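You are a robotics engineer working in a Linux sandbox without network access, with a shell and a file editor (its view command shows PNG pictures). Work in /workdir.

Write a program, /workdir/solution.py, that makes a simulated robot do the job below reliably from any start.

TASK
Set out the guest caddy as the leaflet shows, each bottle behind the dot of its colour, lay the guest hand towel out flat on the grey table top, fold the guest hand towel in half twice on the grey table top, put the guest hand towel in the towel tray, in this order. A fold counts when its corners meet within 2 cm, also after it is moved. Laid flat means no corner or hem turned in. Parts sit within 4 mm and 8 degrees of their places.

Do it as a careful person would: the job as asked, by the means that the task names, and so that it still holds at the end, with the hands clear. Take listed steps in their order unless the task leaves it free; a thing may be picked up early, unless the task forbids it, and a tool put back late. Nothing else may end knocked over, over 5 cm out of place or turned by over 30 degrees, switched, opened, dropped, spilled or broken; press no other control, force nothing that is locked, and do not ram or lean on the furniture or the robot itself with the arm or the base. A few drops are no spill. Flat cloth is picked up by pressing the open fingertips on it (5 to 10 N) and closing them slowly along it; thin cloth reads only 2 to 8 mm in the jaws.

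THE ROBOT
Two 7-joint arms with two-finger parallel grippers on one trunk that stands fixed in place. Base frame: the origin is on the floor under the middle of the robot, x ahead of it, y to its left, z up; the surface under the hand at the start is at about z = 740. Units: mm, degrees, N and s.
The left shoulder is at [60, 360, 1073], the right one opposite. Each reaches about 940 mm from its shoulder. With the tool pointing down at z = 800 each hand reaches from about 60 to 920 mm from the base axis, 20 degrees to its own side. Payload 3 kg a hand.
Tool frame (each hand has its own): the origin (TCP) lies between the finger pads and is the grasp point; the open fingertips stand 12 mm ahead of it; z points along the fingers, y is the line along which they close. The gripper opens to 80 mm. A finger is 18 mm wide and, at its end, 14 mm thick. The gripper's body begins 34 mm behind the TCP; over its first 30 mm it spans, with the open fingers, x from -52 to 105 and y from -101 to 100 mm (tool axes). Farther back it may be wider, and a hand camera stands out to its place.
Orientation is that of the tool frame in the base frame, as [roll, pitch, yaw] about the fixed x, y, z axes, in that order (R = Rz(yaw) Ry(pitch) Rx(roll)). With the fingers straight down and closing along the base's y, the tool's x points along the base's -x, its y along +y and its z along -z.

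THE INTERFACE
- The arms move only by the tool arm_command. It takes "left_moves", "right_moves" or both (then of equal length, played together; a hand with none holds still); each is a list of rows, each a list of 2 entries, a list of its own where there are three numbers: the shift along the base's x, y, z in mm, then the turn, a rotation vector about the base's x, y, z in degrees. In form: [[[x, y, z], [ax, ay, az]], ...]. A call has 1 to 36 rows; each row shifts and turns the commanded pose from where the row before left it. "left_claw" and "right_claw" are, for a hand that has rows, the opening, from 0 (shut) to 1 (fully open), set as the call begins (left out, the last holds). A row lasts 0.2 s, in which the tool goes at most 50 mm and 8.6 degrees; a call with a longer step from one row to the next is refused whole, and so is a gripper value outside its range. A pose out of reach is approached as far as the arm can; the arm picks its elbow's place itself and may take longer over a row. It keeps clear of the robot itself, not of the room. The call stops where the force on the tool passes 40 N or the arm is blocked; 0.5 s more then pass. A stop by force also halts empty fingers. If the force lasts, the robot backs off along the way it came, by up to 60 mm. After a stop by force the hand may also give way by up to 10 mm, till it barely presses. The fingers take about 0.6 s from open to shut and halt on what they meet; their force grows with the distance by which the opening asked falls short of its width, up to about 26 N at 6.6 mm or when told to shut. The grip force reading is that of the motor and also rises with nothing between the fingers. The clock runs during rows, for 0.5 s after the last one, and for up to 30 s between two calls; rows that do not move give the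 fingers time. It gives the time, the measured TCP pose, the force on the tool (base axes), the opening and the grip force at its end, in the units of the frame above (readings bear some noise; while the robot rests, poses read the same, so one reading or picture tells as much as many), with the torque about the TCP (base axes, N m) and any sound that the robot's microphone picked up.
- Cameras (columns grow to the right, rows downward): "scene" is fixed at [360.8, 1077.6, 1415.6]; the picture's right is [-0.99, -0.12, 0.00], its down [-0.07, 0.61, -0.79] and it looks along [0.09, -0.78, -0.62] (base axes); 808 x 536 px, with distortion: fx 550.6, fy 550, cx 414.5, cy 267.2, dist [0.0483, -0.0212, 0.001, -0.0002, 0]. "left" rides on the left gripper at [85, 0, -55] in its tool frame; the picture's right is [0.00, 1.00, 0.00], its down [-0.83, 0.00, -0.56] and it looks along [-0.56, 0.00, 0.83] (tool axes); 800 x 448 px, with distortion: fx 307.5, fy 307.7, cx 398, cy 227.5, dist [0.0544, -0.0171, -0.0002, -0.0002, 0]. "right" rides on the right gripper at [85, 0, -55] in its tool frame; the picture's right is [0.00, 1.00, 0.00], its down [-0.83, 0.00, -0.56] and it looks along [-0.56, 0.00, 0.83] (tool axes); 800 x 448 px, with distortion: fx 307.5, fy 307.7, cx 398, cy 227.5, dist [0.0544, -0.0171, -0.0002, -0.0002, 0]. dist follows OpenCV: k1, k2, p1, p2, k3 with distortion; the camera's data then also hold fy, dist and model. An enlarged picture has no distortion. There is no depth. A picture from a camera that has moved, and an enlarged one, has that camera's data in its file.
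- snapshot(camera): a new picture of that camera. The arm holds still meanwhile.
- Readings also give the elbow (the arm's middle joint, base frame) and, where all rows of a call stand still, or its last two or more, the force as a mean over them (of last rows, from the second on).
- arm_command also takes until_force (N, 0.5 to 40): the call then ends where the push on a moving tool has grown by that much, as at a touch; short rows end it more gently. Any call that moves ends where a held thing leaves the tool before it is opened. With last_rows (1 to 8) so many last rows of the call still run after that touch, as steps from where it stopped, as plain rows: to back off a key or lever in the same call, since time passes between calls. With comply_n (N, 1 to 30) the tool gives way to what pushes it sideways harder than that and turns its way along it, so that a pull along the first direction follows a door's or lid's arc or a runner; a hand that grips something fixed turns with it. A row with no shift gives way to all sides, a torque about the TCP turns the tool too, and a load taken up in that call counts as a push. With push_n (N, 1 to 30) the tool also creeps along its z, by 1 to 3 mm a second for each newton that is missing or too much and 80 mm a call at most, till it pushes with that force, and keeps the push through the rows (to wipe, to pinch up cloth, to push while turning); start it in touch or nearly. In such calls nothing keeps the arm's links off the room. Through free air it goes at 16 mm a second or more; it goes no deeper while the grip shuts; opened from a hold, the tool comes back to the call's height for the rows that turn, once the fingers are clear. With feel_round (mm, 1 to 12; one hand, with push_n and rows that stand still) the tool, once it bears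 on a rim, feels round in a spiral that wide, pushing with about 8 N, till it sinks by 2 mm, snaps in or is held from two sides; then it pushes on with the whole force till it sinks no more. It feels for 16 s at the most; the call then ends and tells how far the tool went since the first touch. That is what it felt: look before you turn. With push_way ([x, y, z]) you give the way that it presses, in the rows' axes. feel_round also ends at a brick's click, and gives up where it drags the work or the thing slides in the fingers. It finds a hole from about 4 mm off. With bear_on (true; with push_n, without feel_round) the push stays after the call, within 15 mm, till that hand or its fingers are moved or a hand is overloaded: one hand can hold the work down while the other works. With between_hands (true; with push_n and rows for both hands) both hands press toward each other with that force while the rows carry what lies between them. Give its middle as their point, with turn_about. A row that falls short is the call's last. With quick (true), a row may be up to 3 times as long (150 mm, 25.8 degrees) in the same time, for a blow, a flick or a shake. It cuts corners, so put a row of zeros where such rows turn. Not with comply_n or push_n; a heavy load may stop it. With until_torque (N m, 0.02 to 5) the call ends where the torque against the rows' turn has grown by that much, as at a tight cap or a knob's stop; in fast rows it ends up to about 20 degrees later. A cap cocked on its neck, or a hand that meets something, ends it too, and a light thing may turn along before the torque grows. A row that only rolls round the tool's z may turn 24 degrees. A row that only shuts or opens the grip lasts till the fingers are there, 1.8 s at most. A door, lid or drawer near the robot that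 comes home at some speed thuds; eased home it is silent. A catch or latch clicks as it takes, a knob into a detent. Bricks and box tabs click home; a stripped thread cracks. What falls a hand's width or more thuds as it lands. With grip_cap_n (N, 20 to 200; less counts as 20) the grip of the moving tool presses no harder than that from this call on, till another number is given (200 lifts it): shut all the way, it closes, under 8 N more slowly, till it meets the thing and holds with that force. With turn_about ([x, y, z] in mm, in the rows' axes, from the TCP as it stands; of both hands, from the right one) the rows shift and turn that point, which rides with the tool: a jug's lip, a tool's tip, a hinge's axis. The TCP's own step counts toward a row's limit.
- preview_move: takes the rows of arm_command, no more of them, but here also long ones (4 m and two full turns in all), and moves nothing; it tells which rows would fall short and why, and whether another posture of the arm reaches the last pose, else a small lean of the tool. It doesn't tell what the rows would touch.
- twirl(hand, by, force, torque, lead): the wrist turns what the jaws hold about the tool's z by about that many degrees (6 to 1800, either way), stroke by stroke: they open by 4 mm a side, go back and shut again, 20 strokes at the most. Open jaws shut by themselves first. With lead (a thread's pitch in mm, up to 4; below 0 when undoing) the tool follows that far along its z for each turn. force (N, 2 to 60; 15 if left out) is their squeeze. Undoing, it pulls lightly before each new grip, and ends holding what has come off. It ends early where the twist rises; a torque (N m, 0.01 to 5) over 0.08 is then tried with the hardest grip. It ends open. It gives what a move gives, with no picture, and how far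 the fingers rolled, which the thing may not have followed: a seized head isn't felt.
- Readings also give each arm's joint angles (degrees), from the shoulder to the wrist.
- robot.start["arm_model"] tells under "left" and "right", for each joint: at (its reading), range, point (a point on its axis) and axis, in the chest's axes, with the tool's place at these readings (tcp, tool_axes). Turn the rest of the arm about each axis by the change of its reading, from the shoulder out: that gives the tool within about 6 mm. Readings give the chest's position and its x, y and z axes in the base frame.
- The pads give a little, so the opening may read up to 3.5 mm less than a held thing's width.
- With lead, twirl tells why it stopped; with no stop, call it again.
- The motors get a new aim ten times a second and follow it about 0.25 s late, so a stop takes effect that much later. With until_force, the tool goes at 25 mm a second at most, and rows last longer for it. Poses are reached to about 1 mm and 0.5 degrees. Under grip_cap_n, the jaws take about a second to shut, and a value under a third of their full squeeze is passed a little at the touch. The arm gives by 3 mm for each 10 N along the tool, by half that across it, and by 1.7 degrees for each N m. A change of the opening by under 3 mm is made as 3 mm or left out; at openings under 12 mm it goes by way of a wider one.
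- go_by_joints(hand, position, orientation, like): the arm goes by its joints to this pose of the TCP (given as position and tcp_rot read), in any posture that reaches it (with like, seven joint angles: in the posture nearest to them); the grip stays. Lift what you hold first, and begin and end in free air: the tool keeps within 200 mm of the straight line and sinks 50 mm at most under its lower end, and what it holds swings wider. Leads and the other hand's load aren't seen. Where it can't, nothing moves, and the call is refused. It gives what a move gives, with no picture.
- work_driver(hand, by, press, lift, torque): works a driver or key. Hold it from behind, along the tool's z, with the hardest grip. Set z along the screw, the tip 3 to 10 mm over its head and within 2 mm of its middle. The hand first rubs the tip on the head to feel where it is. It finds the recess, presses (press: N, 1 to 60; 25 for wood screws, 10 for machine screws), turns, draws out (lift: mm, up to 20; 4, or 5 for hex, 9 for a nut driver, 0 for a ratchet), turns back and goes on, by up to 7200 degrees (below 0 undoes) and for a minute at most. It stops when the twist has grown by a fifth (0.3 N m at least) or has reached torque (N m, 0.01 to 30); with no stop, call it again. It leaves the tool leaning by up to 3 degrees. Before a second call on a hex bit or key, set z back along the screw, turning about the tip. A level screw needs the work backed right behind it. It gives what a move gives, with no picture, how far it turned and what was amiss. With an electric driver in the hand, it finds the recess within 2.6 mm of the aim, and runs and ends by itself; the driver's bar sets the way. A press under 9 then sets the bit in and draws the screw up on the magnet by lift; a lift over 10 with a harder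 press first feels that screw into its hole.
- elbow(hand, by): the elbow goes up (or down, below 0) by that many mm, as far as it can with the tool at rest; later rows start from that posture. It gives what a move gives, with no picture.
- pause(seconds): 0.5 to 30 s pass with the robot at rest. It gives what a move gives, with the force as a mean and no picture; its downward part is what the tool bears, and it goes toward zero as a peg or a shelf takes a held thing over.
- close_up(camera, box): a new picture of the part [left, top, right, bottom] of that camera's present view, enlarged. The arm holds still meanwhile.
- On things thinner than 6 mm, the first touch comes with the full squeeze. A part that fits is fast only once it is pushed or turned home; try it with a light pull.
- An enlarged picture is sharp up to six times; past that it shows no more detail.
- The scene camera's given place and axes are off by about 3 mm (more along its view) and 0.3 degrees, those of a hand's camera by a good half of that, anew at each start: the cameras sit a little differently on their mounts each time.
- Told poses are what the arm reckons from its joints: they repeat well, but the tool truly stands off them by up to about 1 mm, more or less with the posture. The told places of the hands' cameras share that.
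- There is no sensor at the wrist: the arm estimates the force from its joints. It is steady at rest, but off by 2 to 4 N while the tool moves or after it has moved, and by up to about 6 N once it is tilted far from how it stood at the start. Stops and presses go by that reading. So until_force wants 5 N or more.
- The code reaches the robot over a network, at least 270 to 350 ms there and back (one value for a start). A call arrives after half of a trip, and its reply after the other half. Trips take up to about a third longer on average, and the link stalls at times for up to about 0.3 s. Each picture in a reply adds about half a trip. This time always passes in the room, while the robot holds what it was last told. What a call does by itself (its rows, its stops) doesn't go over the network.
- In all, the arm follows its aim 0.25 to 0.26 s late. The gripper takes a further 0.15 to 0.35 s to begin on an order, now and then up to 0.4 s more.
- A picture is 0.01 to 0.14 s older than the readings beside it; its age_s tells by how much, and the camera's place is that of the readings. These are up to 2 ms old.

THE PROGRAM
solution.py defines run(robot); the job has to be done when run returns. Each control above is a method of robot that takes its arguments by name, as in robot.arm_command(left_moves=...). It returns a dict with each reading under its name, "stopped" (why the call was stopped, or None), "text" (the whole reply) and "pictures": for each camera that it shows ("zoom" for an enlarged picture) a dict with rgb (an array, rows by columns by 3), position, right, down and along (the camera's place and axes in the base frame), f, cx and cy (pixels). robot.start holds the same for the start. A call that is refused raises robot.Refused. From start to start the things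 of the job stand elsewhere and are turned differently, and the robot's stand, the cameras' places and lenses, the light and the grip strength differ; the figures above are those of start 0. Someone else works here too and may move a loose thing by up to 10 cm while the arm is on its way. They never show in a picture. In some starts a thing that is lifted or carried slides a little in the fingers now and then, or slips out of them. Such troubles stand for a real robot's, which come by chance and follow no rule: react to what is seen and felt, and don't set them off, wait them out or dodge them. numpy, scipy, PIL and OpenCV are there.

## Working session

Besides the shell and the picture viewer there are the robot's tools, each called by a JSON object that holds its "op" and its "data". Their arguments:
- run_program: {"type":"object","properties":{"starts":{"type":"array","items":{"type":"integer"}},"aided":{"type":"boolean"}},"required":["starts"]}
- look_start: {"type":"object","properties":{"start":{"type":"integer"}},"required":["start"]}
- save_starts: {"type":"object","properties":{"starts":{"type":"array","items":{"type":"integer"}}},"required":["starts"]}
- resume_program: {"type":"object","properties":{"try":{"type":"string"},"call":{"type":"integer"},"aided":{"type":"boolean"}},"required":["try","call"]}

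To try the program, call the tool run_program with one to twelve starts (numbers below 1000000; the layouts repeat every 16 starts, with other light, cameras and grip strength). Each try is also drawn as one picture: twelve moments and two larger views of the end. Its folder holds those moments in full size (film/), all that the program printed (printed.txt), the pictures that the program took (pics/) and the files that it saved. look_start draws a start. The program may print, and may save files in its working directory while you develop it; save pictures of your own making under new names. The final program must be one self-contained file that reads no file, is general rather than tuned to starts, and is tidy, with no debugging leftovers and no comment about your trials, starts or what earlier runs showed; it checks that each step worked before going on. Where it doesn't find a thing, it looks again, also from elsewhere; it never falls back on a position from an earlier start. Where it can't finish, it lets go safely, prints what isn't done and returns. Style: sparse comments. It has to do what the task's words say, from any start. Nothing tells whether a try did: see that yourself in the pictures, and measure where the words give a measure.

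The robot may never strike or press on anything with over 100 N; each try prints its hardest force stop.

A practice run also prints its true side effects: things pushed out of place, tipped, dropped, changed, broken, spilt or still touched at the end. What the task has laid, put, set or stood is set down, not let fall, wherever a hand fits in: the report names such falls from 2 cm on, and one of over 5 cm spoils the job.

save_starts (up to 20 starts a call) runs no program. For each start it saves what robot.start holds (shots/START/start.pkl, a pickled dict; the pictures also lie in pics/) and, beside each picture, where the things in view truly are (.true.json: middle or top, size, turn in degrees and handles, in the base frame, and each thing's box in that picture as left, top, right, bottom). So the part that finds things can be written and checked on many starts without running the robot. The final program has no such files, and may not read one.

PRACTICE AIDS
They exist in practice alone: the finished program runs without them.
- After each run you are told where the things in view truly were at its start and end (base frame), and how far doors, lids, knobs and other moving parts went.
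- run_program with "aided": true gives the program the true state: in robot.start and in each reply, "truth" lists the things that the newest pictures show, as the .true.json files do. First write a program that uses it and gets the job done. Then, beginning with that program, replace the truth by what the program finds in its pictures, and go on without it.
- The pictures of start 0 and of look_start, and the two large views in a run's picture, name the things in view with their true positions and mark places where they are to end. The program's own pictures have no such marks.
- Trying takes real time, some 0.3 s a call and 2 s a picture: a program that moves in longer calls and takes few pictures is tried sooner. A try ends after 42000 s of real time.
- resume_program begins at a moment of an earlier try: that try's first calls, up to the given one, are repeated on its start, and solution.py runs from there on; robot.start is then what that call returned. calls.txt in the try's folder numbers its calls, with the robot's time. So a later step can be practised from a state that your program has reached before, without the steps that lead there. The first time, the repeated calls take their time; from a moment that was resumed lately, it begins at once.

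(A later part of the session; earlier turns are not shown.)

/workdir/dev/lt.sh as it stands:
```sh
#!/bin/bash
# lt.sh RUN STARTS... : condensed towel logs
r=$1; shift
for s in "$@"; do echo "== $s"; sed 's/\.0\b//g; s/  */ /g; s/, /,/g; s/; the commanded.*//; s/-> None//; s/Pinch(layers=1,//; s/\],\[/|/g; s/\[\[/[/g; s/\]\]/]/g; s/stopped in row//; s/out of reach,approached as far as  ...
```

```bash
cd /workdir; X="gauge\|sight\|hems\|look a\|ERR\|pinch\|INSP\|lay s\|taut\|scatter" W=210 dev/lt.sh 031 143 133 136 | grep -v "File\|\^\^\|self\.\|raise\|SPY"
```

```text
== 143
 STOP 14 31.9  3 (right hand): the held thing left the tool
18 40.1 put_in green bottle -> True [0.7] 
22 44.9 put_in green bottle -> False cpu5
 STOP 42 86.8  9 (right hand): the force on the tool changed by as much as was asked
42 86.8 lower -> -0.44 
46 91.6 is_home yellow bottle . -> True [0.6] T[678,-256] z748 tilt0 yaw166 seat[ 677.6 -257.1] 
46 91.6 put_in yellow bottle -> True [0.77,0.7,0.61,0.71,0.62] 
66 127.7 lower -> -0.42 
70 133.2 is_home pink bottle . -> True [0.65] T[679,-299] z748 tilt0 yaw-79 seat[ 680.1 -301.1] 
70 133.2 put_in pink bottle -> True [0.72,0.71,0.48,0.25,0.13] cpu4
 STOP 94 175.1  9 (right hand): the force on the tool changed by as much as was asked
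94 175.1 lower -> 0.04 
98 179.8 is_home beaker . -> True [0.68] T[671,-358] z748 tilt0 yaw-105 seat[ 671.2 -357.3] 
98 179.8 put_in beaker -> True [0.72,0.61,0.39,0.14,0.35] cpu5
110 208.3 lower -> -0.62 
113 213.1 put_in toothbrush -> True [0.66] cpu3
126 267.5 lower -> 0.80 
130 274 put_in toothbrush -> True [0.71] cpu3
 STOP 146 335.1  10 (right hand): the force on the tool changed by as much as was asked
146 335.1 lower -> 1.30 
149 340.3 put_in toothbrush -> True [0.71] cpu3
165 398.2 lower -> -0.10 
168 403.2 put_in toothbrush -> True [0.71] cpu4
184 461.6 lower -> 0.40 
188 468.2 put_in toothbrush -> True [0.7] cpu5
 STOP 217 562.3  9 (right hand): the force on the tool changed by as much as was asked
217 562.3 lower -> 2.00 
236 589.3 put_in toothbrush -> True [0.71,0.83,0.82,0.68,0.71] cpu2
 STOP 261 634.9  2 (right hand): the force on the tool changed by as much as was asked
261 634.9 lower -> 1.94 
265 640.4 is_home soap dish . -> True [0.75] T[605,-246] z748 tilt0 yaw-90 seat[ 603. -245.7] 
265 640.4 put_in soap dish -> True [0.68,0.66,0.58,0.65,0.57] 
 STOP 289 676.5  5 (right hand): the force on the tool changed by as much as was asked
289 676.5 lower -> -0.48 
293 681.4 is_home soap . -> True [0.76] T[603,-248] z753 tilt0 yaw92 seat[ 602.9 -246.4] 
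293 681.4 put_in soap -> True [0.79,0.81,0.52,0.81,0.48] cpu2
293 681.4 set_out -> [green bottle] [0.74,0.63,0.63,0.63,0.75] cpu218
 STOP 301 703.3  19 (left hand): the force on the tool changed by as much as was asked
303 709.8 pleat -> True [16] [544,9,771,0,0,-1] 
307 718 drag -> True 
307 718 draw_aside  [0.39] 
 STOP 326 759.8  7 (right hand): the force on the tool changed by as much as was asked
326 759.8 lower -> 17.22 
 STOP 327 761.2  3 (right hand): the force on the tool changed by as much as was asked
327 761.2 lower -> 17.22 
 STOP 334 770.1  5 (right hand): the force on the tool changed by as much as was asked
334 770.1 lower -> 19.86 
 STOP 335 771.5  3 (right hand): the force on the tool changed by as much as was asked
335 771.5 lower -> 19.86 
 STOP 341 779.9  6 (right hand): the force on the tool changed by as much as was asked
341 779.9 lower -> 19.76 
 STOP 342 781.3  3 (right hand): the force on the tool changed by as much as was asked
342 781.3 lower -> 19.76 
 STOP 348 789.7  6 (right hand): the force on the tool changed by as much as was asked
348 789.7 lower -> 19.66 
 STOP 349 791.1  3 (right hand): the force on the tool changed by as much as was asked
349 791.1 lower -> 19.66 
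 STOP 355 799.2  5 (right hand): the force on the tool changed by as much as was asked
355 799.2 lower -> 22.26 
 STOP 361 807.4  6 (right hand): the force on the tool changed by as much as was asked
361 807.4 lower -> 19.46 
 STOP 362 808.8  3 (right hand): the force on the tool changed by as much as was asked
362 808.8 lower -> 19.46 
 STOP 368 816.7  4 (right hand): the force on the tool changed by as much as was asked
368 816.7 lower -> 23.26 
 STOP 374 824.9  5 (right hand): the force on the tool changed by as much as was asked
374 824.9 lower -> 19.36 
 STOP 375 826.3  3 (right hand): the force on the tool changed by as much as was asked
375 826.3 lower -> 19.36 
 STOP 378 836  10 (right hand): the force on the tool changed by as much as was asked
378 836 lower -> -0.10 
381 841.7 put_in green bottle -> True [0.36,0.49,0.64,0.65,0.58] cpu3
 STOP 407 895.8  6 (right hand): the force on the tool changed by as much as was asked
407 895.8 lower -> 18.52 
 STOP 408 897.3  3 (right hand): the force on the tool changed by as much as was asked
408 897.3 lower -> 18.52 
 STOP 415 906.3  6 (right hand): the force on the tool changed by as much as was asked
415 906.3 lower -> 19.21 
 STOP 416 907.7  3 (right hand): the force on the tool changed by as much as was asked
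416 907.7 lower -> 19.21 
 STOP 422 915.9  5 (right hand): the force on the tool changed by as much as was asked
422 915.9 lower -> 19.21 
 STOP 423 917.2  3 (right hand): the force on the tool changed by as much as was asked
423 917.2 lower -> 19.21 
 STOP 429 925.4  6 (right hand): the force on the tool changed by as much as was asked
429 925.4 lower -> 18.91 
 STOP 430 926.8  3 (right hand): the force on the tool changed by as much as was asked
430 926.8 lower -> 18.91 
 STOP 436 934.9  5 (right hand): the force on the tool changed by as much as was asked
436 934.9 lower -> 21.21 
 STOP 442 943.2  6 (right hand): the force on the tool changed by as much as was asked
442 943.2 lower -> 19.01 
 STOP 443 944.6  3 (right hand): the force on the tool changed by as much as was asked
443 944.6 lower -> 19.01 
 STOP 449 952.8  5 (right hand): the force on the tool changed by as much as was asked
449 952.8 lower -> 21.91 
 STOP 455 961  6 (right hand): the force on the tool changed by as much as was asked
455 961 lower -> 19.91 
 STOP 456 962.5  3 (right hand): the force on the tool changed by as much as was asked
456 962.5 lower -> 18.81 
 STOP 459 972.3  10 (right hand): the force on the tool changed by as much as was asked
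459 972.3 lower -> 0.00 
462 977.6 put_in green bottle -> True [0.37,0.48,0.6,0.65,0.66] cpu3
 STOP 488 1031.7  6 (right hand): the force on the tool changed by as much as was asked
488 1031.7 lower -> 18.65 
 STOP 489 1033  3 (right hand): the force on the tool changed by as much as was asked
489 1033 lower -> 18.65 
 STOP 496 1042.2  6 (right hand): the force on the tool changed by as much as was asked
496 1042.2 lower -> 18.73 
 STOP 497 1043.7  3 (right hand): the force on the tool changed by as much as was asked
497 1043.7 lower -> 18.83 
 STOP 503 1051.9  6 (right hand): the force on the tool changed by as much as was asked
503 1051.9 lower -> 18.83 
 STOP 504 1053.3  3 (right hand): the force on the tool changed by as much as was asked
504 1053.3 lower -> 18.83 
 STOP 510 1061.6  6 (right hand): the force on the tool changed by as much as was asked
510 1061.6 lower -> 18.93 
 STOP 511 1062.9  3 (right hand): the force on the tool changed by as much as was asked
511 1062.9 lower -> 18.83 
 STOP 515 1068.5  5 (right hand): the force on the tool changed by as much as was asked
515 1068.5 lower -> 21.93 
 STOP 519 1074.2  5 (right hand): the force on the tool changed by as much as was asked
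519 1074.2 lower -> 20.83 
 STOP 525 1082.3  5 (right hand): the force on the tool changed by as much as was asked
525 1082.3 lower -> 20.93 
 STOP 531 1090.6  6 (right hand): the force on the tool changed by as much as was asked
531 1090.6 lower -> 18.53 
 STOP 532 1092  3 (right hand): the force on the tool changed by as much as was asked
532 1092 lower -> 18.53 
 STOP 535 1101.7  10 (right hand): the force on the tool changed by as much as was asked
535 1101.7 lower -> -0.20 
538 1107.2 put_in green bottle -> True [0.35,0.47,0.53,0.61,0.64] cpu3
 STOP 559 1155  7 (right hand): the force on the tool changed by as much as was asked
559 1155 lower -> 14.57 
 STOP 560 1156.4  3 (right hand): the force on the tool changed by as much as was asked
560 1156.4 lower -> 14.47 
 STOP 566 1164.3  6 (right hand): the force on the tool changed by as much as was asked
566 1164.3 lower -> 18.62 
 STOP 567 1165.7  3 (right hand): the force on the tool changed by as much as was asked
567 1165.7 lower -> 18.62 
 STOP 573 1174.2  6 (right hand): the force on the tool changed by as much as was asked
573 1174.2 lower -> 18.52 
 STOP 574 1175.5  3 (right hand): the force on the tool changed by as much as was asked
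574 1175.5 lower -> 18.52 
 STOP 578 1181.3  6 (right hand): the force on the tool changed by as much as was asked
578 1181.3 lower -> 18.52 
 STOP 579 1182.7  3 (right hand): the force on the tool changed by as much as was asked
579 1182.7 lower -> 18.52 
 STOP 582 1187.1  5 (right hand): the force on the tool changed by as much as was asked
582 1187.1 lower -> 21.12 
 STOP 588 1195.5  6 (right hand): the force on the tool changed by as much as was asked
588 1195.5 lower -> 18.32 
 STOP 589 1196.9  3 (right hand): the force on the tool changed by as much as was asked
589 1196.9 lower -> 18.32 
 STOP 595 1205.1  5 (right hand): the force on the tool changed by as much as was asked
595 1205.1 lower -> 22.52 
 STOP 601 1213.5  6 (right hand): the force on the tool changed by as much as was asked
601 1213.5 lower -> 18.32 
 STOP 602 1214.9  3 (right hand): the force on the tool changed by as much as was asked
602 1214.9 lower -> 18.42 
 STOP 605 1224.6  10 (right hand): the force on the tool changed by as much as was asked
605 1224.6 lower -> 0.50 
608 1230.6 put_in green bottle -> True [0.37,0.49,0.56,0.64,0.56] cpu3
 STOP 633 1282.7  10 (right hand): the force on the tool changed by as much as was asked
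633 1282.7 lower -> 1.97 
637 1288.3 is_home green bottle . -> True [0.66] T[672,-212] z748 tilt0 yaw2 seat[ 673.8 -212.1] 
637 1288.3 put_in green bottle -> True [0.64,0.73,0.64,0.72,0.54] 
637 1288.3 set_out -> [] [0.58,0.57,0.36,0.49,0.64] cpu33
637 1288.3 choose_site  [366.1 38.9] [566.1 38.9] 1 edge 338 cpu6
CRASH [1])
 undone["towel"] = [] if towel.put_away() else ["its corners meeting within 2 cm"]
<run_path>.GiveUp: time

== 133
31 60.4 lower -> -0.16 
35 65.6 is_home green bottle . -> True [0.58] T[728,-461] z748 tilt0 yaw-79 seat[ 728.1 -462.7] 
35 65.6 put_in green bottle -> True [0.62,0.62,0.64,0.67,0.65] 
 STOP 46 87.2  10 (right hand): the held thing left the tool
49 92.6 put_in yellow bottle -> True [0.67] 
53 98.7 put_in yellow bottle -> False cpu6
74 145.2 lower -> -0.06 
78 150.7 is_home pink bottle . -> True [0.54] T[729,-550] z748 tilt0 yaw-120 seat[ 729.4 -550.4] 
78 150.7 put_in pink bottle -> True [0.66,0.65,0.56,0.65,0.57] cpu2
 STOP 102 190  9 (right hand): the force on the tool changed by as much as was asked
102 190 lower -> 0.39 
106 195 is_home beaker . -> True [0.62] T[722,-606] z748 tilt0 yaw59 seat[ 722.8 -608.6] 
106 195 put_in beaker -> True [0.64,0.54,0.48,0.22,0.24] cpu3
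 STOP 117 217.8  6 (right hand): the held thing left the tool
120 222.7 put_in toothbrush -> True [0.64] 
 STOP 147 310.8  9 (right hand): the force on the tool changed by as much as was asked
147 310.8 lower -> 1.50 
153 317.7 put_in toothbrush -> True [0.54,0.85,0.39,0.39,0.7] 
 STOP 165 340.9  3 (right hand): the held thing left the tool
168 346.2 put_in soap dish -> True [0.67] 
 SHORT 171 352.6 right hand  row 5 (row 5: joint 1 at its end (1 is at the shoulder); short by 3 mm and 0 degrees)
 STOP 195 393.1  2 (right hand): the force on the tool changed by as much as was asked
195 393.1 lower -> 2.04 
199 398.3 is_home soap dish . -> True [0.6] T[656,-495] z748 tilt0 yaw-90 seat[ 655.2 -493.8] 
199 398.3 put_in soap dish -> True [0.55,0.57,0.6,0.69,0.55] 
 STOP 220 435.4  5 (right hand): the force on the tool changed by as much as was asked
220 435.4 lower -> 0.47 
224 440.2 is_home soap . -> True [0.84] T[657,-495] z753 tilt0 yaw90 seat[ 655.5 -494.2] 
224 440.2 put_in soap -> True [0.68,0.7,0.5,0.5,0.22] cpu2
224 440.2 set_out -> [yellow bottle] [0.68,0.6,0.6,0.6,0.75] cpu65
 STOP 230 454.1  20 (right hand): the force on the tool changed by as much as was asked
232 459.9 pleat -> True [14.3] [562,-194,764,0,0,0] 
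236 468.1 drag -> True 
236 468.1 draw_aside  [0.58] 
 STOP 248 502.8  10 (right hand): the force on the tool changed by as much as was asked
248 502.8 lower -> 5.57 
251 507.8 put_in yellow bottle -> True [0.59] cpu9
 STOP 273 561.7  9 (right hand): the force on the tool changed by as much as was asked
273 561.7 lower -> 0.54 
277 567 is_home yellow bottle . -> True [0.47] T[729,-505] z748 tilt0 yaw-52 seat[ 729.6 -508.4] 
277 567 put_in yellow bottle -> True [0.67,0.6,0.7,0.5,0.49] cpu3
277 567 set_out -> [] [0.59,0.78,0.59,0.5,0.69] cpu23
277 567 choose_site  [ 424.2 -228.6] [ 624.2 -228.6] -1 edge 388 cpu3
 PREVIEW 280 left hand would fall short: row 8,9,10 (row 8: the arm would meet the other arm; short by 56 mm and 4 degrees; another posture of the arm reaches the last pose)
 STOP 293 607.8  7 (left hand): the force on the tool changed by as much as was asked
 PREVIEW 302 left hand would fall short: row 7,8,9,10 (row 7: the arm would meet the other arm; short by 30 mm and 0 degrees; another posture of the arm reaches the last pose)
 STOP 314 666.8  11 (left hand): the force on the tool changed by as much as was asked
 PREVIEW 349 left hand would fall short: row 7,8,9,10,11 (row 7: the arm would meet the other arm; short by 45 mm and 1 degrees; another posture of the arm reaches the last pose)
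 PREVIEW 351 left hand would fall short: row 6 (row 6: the arm would meet the other arm; short by 119 mm and 3 degrees; another posture of the arm reaches the last pose)
 PREVIEW 354 left hand would fall short: row 7,8,9,10,11 (row 7: the arm would meet the other arm; short by 45 mm and 1 degrees; another posture of the arm reaches the last pose)
 PREVIEW 356 left hand would fall short: row 6 (row 6: the arm would meet the other arm; short by 119 mm and 3 degrees; another posture of the arm reaches the last pose)
 PREVIEW 359 left hand would fall short: row 7,8,9,10,11 (row 7: the arm would meet the other arm; short by 43 mm and 1 degrees; another posture of the arm reaches the last pose)
 PREVIEW 361 left hand would fall short: row 6 (row 6: the arm would meet the other arm; short by 119 mm and 3 degrees; another posture of the arm reaches the last pose)
 PREVIEW 364 left hand would fall short: row 7,8,9,10,11 (row 7: the arm would meet the other arm; short by 45 mm and 1 degrees; another posture of the arm reaches the last pose)
 PREVIEW 366 left hand would fall short: row 6 (row 6: the arm would meet the other arm; short by 119 mm and 3 degrees; another posture of the arm reaches the last pose)
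368 782.2 choose_site  [ 448.2 -228.6] [ 648.2 -228.6] -1 edge 388 cpu3
 STOP 379 812  10 (right hand): the force on the tool changed by as much as was asked
 SHORT 380 816 left hand  row 13 (row 13: the arm is stretched; short by 16 mm and 1 degrees)
 SHORT 382 818.1 left hand  row 1 (row 1: the arm is stretched; short by 15 mm and 1 degrees)
387 835 put_down -> False 
 STOP 394 857.4  20 (right hand): the force on the tool changed by as much as was asked
399 872.4 pleat -> False [50.1] [777,-214,857,0,4,0] 
399 872.4 drag -> True 
 PREVIEW 402 left hand would fall short: row 8,9,10,11 (row 8: the arm would meet the other arm; short by 73 mm and 2 degrees; another posture of the arm reaches the last pose)
 PREVIEW 404 left hand would fall short: row 6 (row 6: the arm would meet the other arm; short by 14 mm and 0 degrees; another posture of the arm reaches the last pose)
right hand would fall short: row 6,7,9 (row 6: the arm would meet the other arm; short by 10 mm 
 PREVIEW 405 left hand would fall short: row 6 (row 6: the arm would meet the other arm; short by 40 mm and 1 degrees; another posture of the arm reaches the last pose)
right hand would fall short: row 6 (row 6: the arm would meet the other arm; short by 22 mm and 5.
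 PREVIEW 406 left hand would fall short: row 6 (row 6: the arm would meet the other arm; short by 40 mm and 1 degrees; another posture of the arm reaches the last pose)
right hand would fall short: row 6 (row 6: the arm would meet the other arm; short by 22 mm and 5.
 STOP 410 893.1  20 (right hand): the force on the tool changed by as much as was asked
412 899.1 pleat -> True [9] [700,-238,761,0,0,0] 
416 907.6 drag -> True 
 STOP 432 943.9  28 (left hand): the force on the tool changed by as much as was asked
432 943.9 crosswise_site -> [ 468.2 -138.6] 
CRASH [1])
 undone["towel"] = [] if towel.put_away() else ["its corners meeting within 2 cm"]
<run_path>.GiveUp: time

== 136
 STOP 21 46.2  9 (right hand): the force on the tool changed by as much as was asked
21 46.2 lower -> -0.22 
25 51.9 is_home green bottle . -> True [0.62] T[678,-212] z748 tilt0 yaw-166 seat[ 677.2 -211.3] 
25 51.9 put_in green bottle -> True [0.7,0.69,0.61,0.71,0.7] cpu2
 STOP 46 88.8  9 (right hand): the force on the tool changed by as much as was asked
46 88.8 lower -> 1.65 
50 94.1 is_home yellow bottle . -> True [0.66] T[679,-255] z748 tilt0 yaw-108 seat[ 676.5 -257. ] 
50 94.1 put_in yellow bottle -> True [0.76,0.59,0.74,0.64,0.67] 
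 STOP 74 136.2  9 (right hand): the force on the tool changed by as much as was asked
74 136.2 lower -> 1.08 
78 141.8 is_home pink bottle . -> True [0.65] T[679,-299] z748 tilt0 yaw-18 seat[ 676.7 -300.8] 
78 141.8 put_in pink bottle -> True [0.72,0.69,0.69,0.69,0.62] cpu3
 STOP 101 182.4  9 (right hand): the force on the tool changed by as much as was asked
101 182.4 lower -> 0.77 
105 187.1 is_home beaker . -> True [0.72] T[672,-356] z748 tilt0 yaw-83 seat[ 670.4 -355.7] 
105 187.1 put_in beaker -> True [0.7,0.66,0.55,0.64,0.47] cpu3
 STOP 134 248.5  9 (right hand): the force on the tool changed by as much as was asked
134 248.5 lower -> 1.00 
140 257.4 put_in toothbrush -> True [0.74,0.86,0,0.19,0.68] 
 STOP 159 293.5  25 (right hand): the force on the tool changed by as much as was asked
 STOP 160 294.9  2 (right hand): the force on the tool changed by as much as was asked
160 294.9 lower -> 4.24 
 STOP 167 308.4  25 (right hand): the force on the tool changed by as much as was asked
 STOP 168 309.7  2 (right hand): the force on the tool changed by as much as was asked
168 309.7 lower -> 5.16 
 STOP 175 324.5  2 (right hand): the force on the tool changed by as much as was asked
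175 324.5 lower -> 3.96 
 STOP 180 336.8  2 (right hand): the force on the tool changed by as much as was asked
180 336.8 lower -> 3.76 
 STOP 185 349.1  2 (right hand): the force on the tool changed by as much as was asked
185 349.1 lower -> 3.76 
 STOP 192 363.7  2 (right hand): the force on the tool changed by as much as was asked
192 363.7 lower -> 4.16 
 STOP 199 378.4  2 (right hand): the force on the tool changed by as much as was asked
199 378.4 lower -> 3.76 
 STOP 206 393.3  2 (right hand): the force on the tool changed by as much as was asked
206 393.3 lower -> 4.16 
 STOP 209 399.8  10 (right hand): the force on the tool changed by as much as was asked
209 399.8 lower -> 4.90 
212 404.8 put_in soap dish -> True [0.62,0.73,0.56,0.73,0.56] cpu2
 STOP 239 455.4  2 (right hand): the force on the tool changed by as much as was asked
239 455.4 lower -> -0.04 
243 460.4 is_home soap dish . -> False [0.74] T[604,-245] z748 tilt0 yaw90 seat[ 598.2 -246.4] 
243 460.4 put_in soap dish -> True [0.47,0.69,0.67,0.53,0.72] cpu3
 STOP 266 502  26 (right hand): the force on the tool changed by as much as was asked
 STOP 267 503.3  2 (right hand): the force on the tool changed by as much as was asked
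267 503.3 lower -> 4.09 
 STOP 271 514  30 (right hand): the force on the tool changed by as much as was asked
 STOP 272 515.2  2 (right hand): the force on the tool changed by as much as was asked
272 515.2 lower -> 4.09 
 STOP 279 530.1  2 (right hand): the force on the tool changed by as much as was asked
279 530.1 lower -> 2.69 
283 535.5 is_home soap dish . -> True [0.47] T[602,-246] z748 tilt7 yaw91 seat[ 599.9 -246.6] 
283 535.5 put_in soap dish -> True [0.3,0.66,0.71,0.54,0.7] cpu3
 STOP 306 573.4  3 (right hand): the force on the tool changed by as much as was asked
306 573.4 lower -> 12.42 
 STOP 313 582.9  3 (right hand): the force on the tool changed by as much as was asked
313 582.9 lower -> 13.11 
 STOP 314 584.3  3 (right hand): the force on the tool changed by as much as was asked
314 584.3 lower -> 12.61 
 STOP 320 592.3  3 (right hand): the force on the tool changed by as much as was asked
320 592.3 lower -> 12.51 
 STOP 326 600.3  3 (right hand): the force on the tool changed by as much as was asked
326 600.3 lower -> 12.51 
 STOP 332 608.2  3 (right hand): the force on the tool changed by as much as was asked
332 608.2 lower -> 12.41 
 STOP 338 616.1  3 (right hand): the force on the tool changed by as much as was asked
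338 616.1 lower -> 12.71 
 STOP 341 620.2  3 (right hand): the force on the tool changed by as much as was asked
341 620.2 lower -> 12.01 
 STOP 345 625.5  3 (right hand): the force on the tool changed by as much as was asked
345 625.5 lower -> 12.71 
 STOP 348 632.7  10 (right hand): the force on the tool changed by as much as was asked
348 632.7 lower -> 0.00 
351 637.7 put_in soap -> True [0.82,0.8,0.43,0.43,0.3] cpu4
 STOP 374 675.5  5 (right hand): the force on the tool changed by as much as was asked
374 675.5 lower -> 1.62 
378 681 is_home soap . -> True [0.83] T[602,-248] z754 tilt8 yaw-91 seat[ 597.2 -247.5] 
378 681 put_in soap -> True [0.54,0.81,0.5,0.46,0.28] cpu4
378 681 set_out -> [] [0.72,0.71,0.71,0.68,0.84] cpu38
378 681 choose_site  [348.7 4.8] [548.7 4.8] 1 edge 337 cpu4
 STOP 386 708.7  20 (left hand): the force on the tool changed by as much as was asked
388 714.9 pleat -> True [10.7] [503,161,765,0,0,0] 
392 724.8 drag -> True 
 STOP 406 764.1  13 (right hand): the force on the tool changed by as much as was asked
 STOP 451 870.2  10 (left hand): the force on the tool changed by as much as was asked
 STOP 471 926.7  6 (left hand): the force on the tool changed by as much as was asked
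 STOP 486 973.5  3 (right hand): the held thing left the tool
 STOP 490 983  10 (left hand): the force on the tool changed by as much as was asked
CRASH [1])
 undone["towel"] = [] if towel.put_away() else ["its corners meeting within 2 cm"]
<run_path>.GiveUp: time
```

```bash
cd /workdir; cat src/e_caddy.py
```

```text
# ---------------------------------------------------------------- the caddy

Plan = namedtuple("Plan", "cost hand pick place start goal")
HOVER, CARRY = 70.0, 125.0
NUDGES = [(0, 0), (0, 0), (0, 1), (0, -1), (1, 0.4), (-1, -0.4), (1, -0.8), (-1, 0.8)]
OUTLOOKS = [(-100, 0), (-60, -190), (-60, 190), (-220, 0), (-60, 450)]


class Caddy:
    def __init__(self, bench):
        self.bench, self.arms, self.eyes, self.parts = bench, bench.arms, bench.eyes, bench.parts
        self.brush, self.dish, self.soap = self.parts[4:]

    def read_dots(self, view):
        hues = view.hue[view.index(view.pixels(carry(self.bench.caddy, DOTS)))]
        order = min(itertools.permutations(range(3)),
                    key=lambda order: sum(abs(wrap(hues[i] - COLOURS[c][0])) for i, c in zip(order, BOTTLE_COLOURS)))
        for part, i in zip(self.parts, order):
            part.seat = vec(BOTTLE_HOLE_X, DOTS[i][1], CADDY_FLOOR)

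    def seat(self, part):
        return self.bench.caddy @ rigid(np.eye(3), part.seat)

    # ---- seeing

    def taller(self, part):
        top = part.block(part.frame).top
        return [body for p in self.parts if p.frame is not None and p.block(p.frame).top > top + 12 for body in p.bodies()]

    def refit(self, part, view, close=False):
        view = view.without(self.taller(part))
        frame, score = fit(part.shape, part.frame, [view], part.freedoms(part.frame, 8), part.middle())
        if close and part.strayed and score < 0.5:
            frame, score = fit(part.shape, frame, [view], part.leeway(frame), part.middle())
        good = score > 0.38 and (part.shape.matches(view, frame) > 0.5 or close and score > 0.45)
        part.frame, part.strayed = frame if good else None, part.strayed or not good
        return good

    def likely_spots(self):
        middle = self.bench.caddy[:2, 3]
        spots = lattice(((self.bench.edge or 150) - 30, middle[0] + 130), (middle[1] - 350, middle[1] + 620), step=4)
        if self.bench.leaflet is None:
            return spots
        local = carry(np.linalg.inv(self.bench.leaflet), at_height(spots, TABLE))
        return spots[(local[:, 0] < 0) | (np.abs(local[:, 1]) > 260)]

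    def detect(self, part, view):
        """Finds a part that is still as it was laid ready."""
        z, rotations = part.rests[0]
        found = search(part.shape, [view], self.likely_spots(), z, rotations, part.freedoms(rotations[0], 8)[:3])
        part.frame = next((frame for score, colour, frame in found if score > 0.45 and colour > 0.6), None)

    def recover(self, part, views):
        """Finds a part that may have fallen onto anything; that takes two views."""
        spots, best = self.likely_spots(), (0.47, None)
        colours = [probes[0][0] for probes in (part.shape.probes, part.shape.fallen)]
        shown = np.any([views[0].shows(colour, at_height(spots, TABLE + 30)) for colour in colours], 0)
        spots = spots[cKDTree(spots[shown]).query(spots, distance_upper_bound=part.height + 30)[0] < math.inf]
        for (z, rotations), lift in itertools.product(part.rests, (0, 10, 30)):
            for *_, frame in search(part.shape, views, spots, z + lift, rotations, on_table(6, 5), 0.6, 2):
                for roll in (0, -110, 110) if part is self.brush else (0,):
                    rolled = frame @ upright((0, 0), 0, roll)
                    middle = carry(rolled, (0, 0, part.height / 2))
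                    rolled, score = fit(part.shape, rolled, views, part.leeway(rolled), middle)
                    if score > best[0] and min(part.shape.matches(view, rolled) for view in views) > 0.35:
                        best = score, rolled
        part.frame = best[1]
        if part.frame is not None:
            part.frame[2, 3] += max(0, TABLE - carry(part.frame, part.outline())[:, 2].min())

    def note_rest(self):
        frame = self.brush.frame
        if frame is not None and not stands(frame) and abs(frame[2, 3] - 757) < 3 and frame[2, 1] > 0.8:
            self.bench.rest = [Block(carry(frame, (0, 0, z)), TABLE + top, (half, 16), heading(frame[:, 2]))
                               for z, top, half in ((60, 6, 40), (27, 18, 7), (93, 18, 7))]

    def survey(self, wanted, view=None):
        """Brings the places of the loose parts up to date; looks from more places for the wanted one."""
        views = []
        for shift in OUTLOOKS:
            views.append(view or self.bench.look_at(self.bench.caddy[:2, 3] + shift))
            view, loose = None, [part for part in self.parts if not part.home]
            if len(views) == 1:
                self.bench.spot_caddy(views[0])
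                self.bench.spot_cloth(views[0])
                for part in loose:
                    if part.frame is not None:
                        self.refit(part, views[0])
            for part in [part for part in loose if part.frame is None]:
                if not part.strayed:
                    self.detect(part, views[-1])
                for earlier in views[:-1]:
                    if part.frame is None and (part is wanted or part.strayed and len(views) == 2):
                        self.recover(part, [earlier, views[-1]])
            if wanted.frame is not None and (len(views) > 1 or all(part.frame is not None for part in loose)):
                break
        self.note_rest()

    def is_home(self, part, view):
        seat = self.seat(part) @ upright((0, 0), -2 * (part is self.soap))
        frame, score = fit(part.shape, seat, [view], part.freedoms(seat, 4) + [slide((0, 0, 1), 2)])
        error = frame[:3, 3] - seat[:3, 3]
        part.home = score > 0.3 and norm(error[:2]) < 4 and abs(error[2]) < 5
        part.frame = seat if part.home else None
        return part.home

    def see_brush_in_hole(self, view, yaw):
        """It may lean there."""
        frame = self.seat(self.brush) @ upright((0, 0), 0, yaw)
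        frame, score = fit(BRUSH, frame, [view], [pivot(axis, 7) for axis in np.eye(3)[:2]], carry(frame, (0, 0, 13)))
        return frame if score > 0.28 else None

    def still_home(self, part, view):
        if part is self.brush:
            return self.see_brush_in_hole(view, 0.0) is not None
        frame, score = fit(part.shape, part.frame, [view.without(self.taller(part))], part.freedoms(part.frame, 4))
        return score > 0.2 and part.shape.matches(view, frame) > 0.25 and norm((frame - part.frame)[:2, 3]) < 7

    def look_over(self):
        """Notes the parts that no view shows in their places any more."""
        doubted = [part for part in self.parts if part.home and not (part is self.dish and self.soap.home)]
        for shift in OUTLOOKS[:4]:
            if doubted:
                view = self.bench.look_at(self.bench.caddy[:2, 3] + shift, 400)
                self.bench.spot_caddy(view)
                doubted = [part for part in doubted if not self.still_home(part, view)]
        for part in doubted:
            part.frame, part.home, part.strayed = None, False, True
        return doubted

    # ---- planning

    def holds(self, hand, part, frame, grip, gap, blocks):
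        """(cost, pose, frame) for each way to hold the part there with this grip."""
        found = []
        for angle in part.turns:
            turned = frame @ upright((0, 0), 0, angle)
            pose = pose_of(hand, turned @ grip)
            cost = strain(hand, pose) + strain(hand, moved(pose, z=HOVER)) + 0.05 * norm(pose[4:])
            if cost < math.inf and norm(pose[4:]) < 88:
                cost += crowding(pose, gap, blocks, [part.block(frame)])
                found.append((cost, pose, turned))
        return [hold for hold in found if hold[0] < math.inf]

    def options(self, part, start, goals, blocks):
        found = []
        for hand, (extra, grip) in itertools.product(HANDS, part.grips):
            picks = self.holds(hand, part, start, grip, part.spread, blocks)
            if not picks:
                continue
            places = [hold for goal in goals for hold in self.holds(hand, part, goal, grip, part.width + 9, blocks)]
            yaw = self.arms.pose(hand)[3]
            plans = [Plan(extra + first + second + 0.03 * abs(pick[3] - place[3]) + 0.02 * abs(pick[3] - yaw)
                          + 30 * (hand == "left"), hand, pick, place, start, goal)
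                     for first, pick, _ in picks for second, place, goal in places]
            found += sorted(plans, key=lambda plan: plan.cost)[:3]
        return sorted(found, key=lambda plan: plan.cost)

    def checked(self, plans):
        for plan in plans[:10]:
            hand, hover = plan.hand, moved(plan.pick, z=HOVER)
            self.bench.park(OTHER[hand])
            path = self.arms.route(hand, self.arms.pose(hand), hover, self.bench.headroom()) + [plan.pick]
            path += self.arms.route(hand, plan.pick, plan.place, max(plan.pick[2], plan.place[2]) + HOVER)
            if self.arms.can_follow({hand: path}):
                return plan
        return None

    def free_frames(self, part, blocks):
        """Frames on the open table from which the part can be put into the caddy."""
        middle, edge = self.bench.caddy[:2, 3], self.bench.edge or 390
        spots = lattice((edge + 80, middle[0] + 60), (middle[1] - 260, middle[1] + 360), step=30)
        room = np.min([block.beside(spots) for block in blocks], 0)
        ease = np.minimum(room, 75) - 0.3 * np.abs(norm(spots - SHOULDER["right"][:2], axis=1) - 520).clip(130)
        frames, chosen = [], []
        for spot in spots[np.argsort(-ease)]:
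            if len(chosen) < 6 and all(norm(spot - other) > 55 for other in chosen):
                chosen.append(spot)
                if part is self.brush:
                    frames += [self.squared(part, rigid(lying(a), vec(spot - 84 * way(a), TABLE + 5.7)), part.frame)
                               for a in range(0, 360, 30)]
                else:
                    frames += [upright(spot, TABLE, a) for a in range(0, 180, 180 if part.round else 45)]
        rated = []
        for frame in frames:
            points = carry(frame, part.outline())
            clear = min(points[:, 0].min() - edge - 40, *(block.distance(points) for block in blocks))
            plans = self.options(part, frame, self.seats(part), blocks) if clear > 10 else []
            rated += [(plans[0].cost - min(clear, 25), frame)] if plans else []
        return [frame for _, frame in sorted(rated, key=lambda r: r[0])[:8]]

    def squared(self, part, frame, like):
        """The jaws roll a lying brush onto its back or its side, whichever is nearer."""
        if part is not self.brush or stands(frame):
            return frame
        roll, wanted = (math.degrees(math.atan2(f[2, 0], f[2, 1])) for f in (frame, like))
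        return frame @ upright((0, 0), 0, 90 * np.clip(round(wanted / 90), -1, 1) - roll)

    def seats(self, part):
        on_its_side = part is self.brush and abs(part.frame[2, 0]) > 0.7
        return [self.seat(part) @ upright((0, 0), 0, yaw) for yaw in range(0, 360, 90 if on_its_side else 360)]

    def obstacles(self, part):
        return self.bench.blocks(part) + [Heap(self.bench.cloth, TABLE + 20, 9)]

    def plan(self, part):
        """A plan, and whether it ends in the caddy or on a better spot of the table."""
        start, blocks = self.squared(part, part.frame, part.frame), self.obstacles(part)
        plan = self.checked(self.options(part, start, self.seats(part), blocks))
        if plan:
            return plan, True
        return self.checked(self.options(part, start, self.free_frames(part, blocks), blocks)), False

    def carrying_height(self, part, hand, goal, held):
        """As low as leaves room under the part and round the hand all the way."""
        start, blocks = self.arms.pose(hand), self.obstacles(part)
        for height in max(start[2], goal[2] + part.rim + 22) + np.arange(0, CARRY, 20):
            path = [pose for pose in self.arms.route(hand, moved(start, z=height - start[2]), goal, height)
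                    if pose[2] >= height]
            path = np.vstack([np.linspace(a, b, 10) for a, b in zip([moved(start, z=height - start[2])] + path, path)])
            points = np.vstack([carry(frame_of(pose) @ held, part.outline()) for pose in path]) - (0, 0, 14)
            if (min(block.distance(points) for block in blocks) > 6
                    and all(crowding(pose, part.width, blocks) < 10 for pose in path)):
                break
        return height

    # ---- handling

    def grasp(self, part, hand, pose):
        arms = self.arms
        arms.move(hand, moved(pose, z=45), moved(pose, z=45), moved(pose, z=45), gap=part.spread)
        arms.move(hand, pose, step=8, until_force=10)
        if arms.pose(hand)[2] < pose[2] + 3:
            arms.settle(hand, pose)
            arms.hold([hand], gap=0, grip_cap_n=20)
            if self.holding(part, hand):
                return True
        self.let_go(hand)
        return False

    def pick(self, part, plan):
        self.arms.travel(plan.hand, moved(plan.pick, z=HOVER), self.bench.headroom(), gap=80)
        if not self.refit(part, self.eyes.look(plan.hand), close=True):
            return False
        shift = self.squared(part, part.frame, plan.start) @ np.linalg.inv(plan.start)
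        part.frame, part.strayed = None, True
        return self.grasp(part, plan.hand, pose_of(plan.hand, shift @ frame_of(plan.pick)))

    def holding(self, part, hand):
        return 0.5 * part.width < self.arms.gap(hand) < part.width + 7

    def let_go(self, hand):
        self.arms.hold([hand], gap=max(self.arms.gap(hand), 0) + 9)
        pose = self.arms.pose(hand)
        if norm(pose[4:]) > 45:
            pose[:3] -= 32 * axes(pose)[:, 2]
        self.arms.move(hand, pose, moved(pose, z=85 - 0.5 * norm(pose[4:])), step=25)
        self.arms.hold([hand], gap=80)

    def gauge(self, part, hand, held, view):
        """The part's frame in the tool's, as this picture shows it; None if it doesn't."""
        tool = self.arms.frame(hand)
        x, y, z = tool[:3, :3].T
        best = 0.22, None
        for slip, swing in ((0, 4), (0, 20), (12, 12), (22, 12))[:2 + 2 * (part.height > 50)]:
            freedoms = [slide(x, 4), slide(z, 7 if slip else 4), pivot(y, swing), slide(y, 1.5)]
            freedoms += [pivot(x, min(swing + 2, 8))] * (part in (self.dish, self.soap))
            frame, score = fit(part.shape, upright((0, 0), -slip) @ tool @ held, [view], freedoms, tool[:3, 3])
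            if score > best[0] + 0.08:
                best = score, np.linalg.inv(tool) @ frame
            if score > 0.55:
                break
        return best[1]

    def gauge_brush(self, hand, held):
        """The held brush is seen end-on by its own hand's camera, so the other one looks at it."""
        arms, other = self.arms, OTHER[hand]
        shown = vec(540, 170 * SIDE[hand], 1040, -180 * SIDE[hand], 60, 0)
        if not arms.travel(hand, shown, 1020, step=40) and not self.holding(self.brush, hand):
            return None
        middle = carry(arms.frame(hand) @ held, (0, 0, 90))
        arms.travel(other, looking(middle, 370, 90 * SIDE[hand], 64), 1080)
        seen = self.gauge(self.brush, hand, held, self.eyes.look(other))
        self.bench.park(other)
        if seen is None:
            return None
        slip = carry(held @ np.linalg.inv(seen), np.zeros(3))
        return rigid(seen[:3, :3], seen[:3, 3] + seen[:3, :3] @ held[:3, :3].T @ slip * (norm(slip) < 4.5))

    def aim(self, part, hand, held):
        """Looks at the held part and the caddy under it; gives the part's frame in the tool's."""
        view = self.eyes.look(hand)
        if part is not self.brush:
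            held = self.gauge(part, hand, held, view)
        if held is not None:
            tool = self.arms.frame(hand)
            hidden = part.bodies(tool @ held)
            if part is self.brush:
                frame, score = fit(CADDY, self.bench.caddy, [view.without(hidden + self.bench.bodies())],
                                   [slide(vec(unit(tool[:2, 1]), 0), 4)])
                self.bench.caddy = frame if score > 0.3 else self.bench.caddy
            else:
                self.bench.spot_caddy(view, hidden)
        return held

    def lower(self, hand, pose, force=6):
        """Gives the height above the pose at which the hand came to a stop."""
        self.arms.move(hand, moved(pose, z=-2), step=4, until_force=force)
        return self.arms.pose(hand)[2] - pose[2]

    def stir(self, hand, pose, rim):
        """Sinks in small circles, so that the part finds the way in by itself."""
        self.arms.move(hand, *[moved(pose, 1.7 * way(60 * k), rim + 2 - k / 5) for k in range(30)], until_force=9)

    def insert(self, part, plan, held):
        arms, hand = self.arms, plan.hand
        place = np.linalg.inv(self.bench.caddy) @ plan.goal
        if part is self.brush and not stands(plan.start):
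            held = self.gauge_brush(hand, held)
        for attempt, nudge in enumerate([(0, 0)] * 2 + NUDGES):
            if held is not None and 0 < attempt < 4 and self.holding(part, hand):
                held = self.aim(part, hand, held)
            if held is None or not self.holding(part, hand):
                return False
            pose = pose_of(hand, self.bench.caddy @ place @ np.linalg.inv(held))
            pose = moved(pose, vec(nudge) * (1.0 if part is self.dish else 2.8))
            above = moved(pose, z=part.rim + (25, 14, 7)[min(attempt, 2)])
            if norm((arms.pose(hand) - pose)[:2]) > 15:
                height = self.carrying_height(part, hand, pose, held)
                if not arms.travel(hand, moved(pose, z=height - pose[2]), height, step=30) or attempt:
                    continue
            if attempt == 0:
                continue
            arms.move(hand, moved(above, z=max(arms.pose(hand)[2] - above[2], 0)), above, above, step=30)
            arms.settle(hand, above)
            if attempt > 1:
                if part is self.dish:
                    self.stir(hand, pose, part.rim)
                short = self.lower(hand, pose)
                if 3 < short < part.rim - 6 or short > part.rim + 4:
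                    short = self.lower(hand, pose, 9)
                if short < (6 if part is self.soap else 3.5):
                    return True
                arms.move(hand, above)
        return False

    def set_down(self, part, hand, pose, held):
        self.arms.travel(hand, moved(pose, z=35), self.carrying_height(part, hand, moved(pose, z=20), held), step=30)
        self.lower(hand, pose, 8)

    def right_brush(self, yaw=0.0):
        """Looks at the brush in its hole from above, and sets it upright by its head where it needs that."""
        arms, brush = self.arms, self.brush
        brush.frame, brush.home = self.seat(brush), False
        for tries_left in range(4, -1, -1):
            plan = self.checked(self.options(brush, self.seat(brush), [self.seat(brush)], self.obstacles(brush)))
            if not plan:
                break
            arms.travel(plan.hand, moved(plan.pick, z=HOVER), self.bench.headroom(), gap=80)
            view = self.eyes.look(plan.hand)
            self.bench.spot_caddy(view)
            brush.frame, seat = self.see_brush_in_hole(view, yaw), self.seat(brush)
            if brush.frame is None:
                break
            brush.home = norm((brush.middle() - seat[:3, 3])[:2]) < 3 and abs(yaw) < 20 or not tries_left
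            if brush.home:
                break
            plan = self.checked(self.options(brush, brush.frame, [seat], self.obstacles(brush)))
            if plan and arms.travel(plan.hand, moved(plan.pick, z=HOVER)) and self.grasp(brush, plan.hand, plan.pick):
                arms.move(plan.hand, moved(plan.pick, z=2), moved(plan.place, z=2), step=5)
                arms.settle(plan.hand, plan.place)
                self.let_go(plan.hand)
                yaw = 0.0

    def put_in(self, part):
        plan, direct = self.plan(part)
        if not plan or not self.pick(part, plan):
            return plan is not None
        arms, hand, caddy = self.arms, plan.hand, self.bench.caddy
        taken, held = arms.pose(hand), np.linalg.inv(frame_of(plan.place)) @ plan.goal
        arms.move(hand, moved(taken, z=25), step=12)
        done = direct and self.insert(part, plan, held)
        if not done and self.holding(part, hand):
            self.set_down(part, hand, taken if direct else plan.place, held)
        self.let_go(hand)
        if done and part is self.brush:
            self.right_brush(heading((np.linalg.inv(caddy) @ plan.goal)[:, 0]))
        elif done:
            view = self.eyes.look(hand)
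            self.bench.spot_caddy(view, part.bodies(self.seat(part)))
            self.is_home(part, view)
        return True

    def set_out(self, view=None):
        for part in self.parts:
            for _ in range(8):
                if part.home or part is self.soap and not self.dish.home:
                    break
                self.survey(part, view)
                view = None
                if part.frame is None or not self.put_in(part):
                    break
        return [part.name for part in self.parts if not part.home]
```

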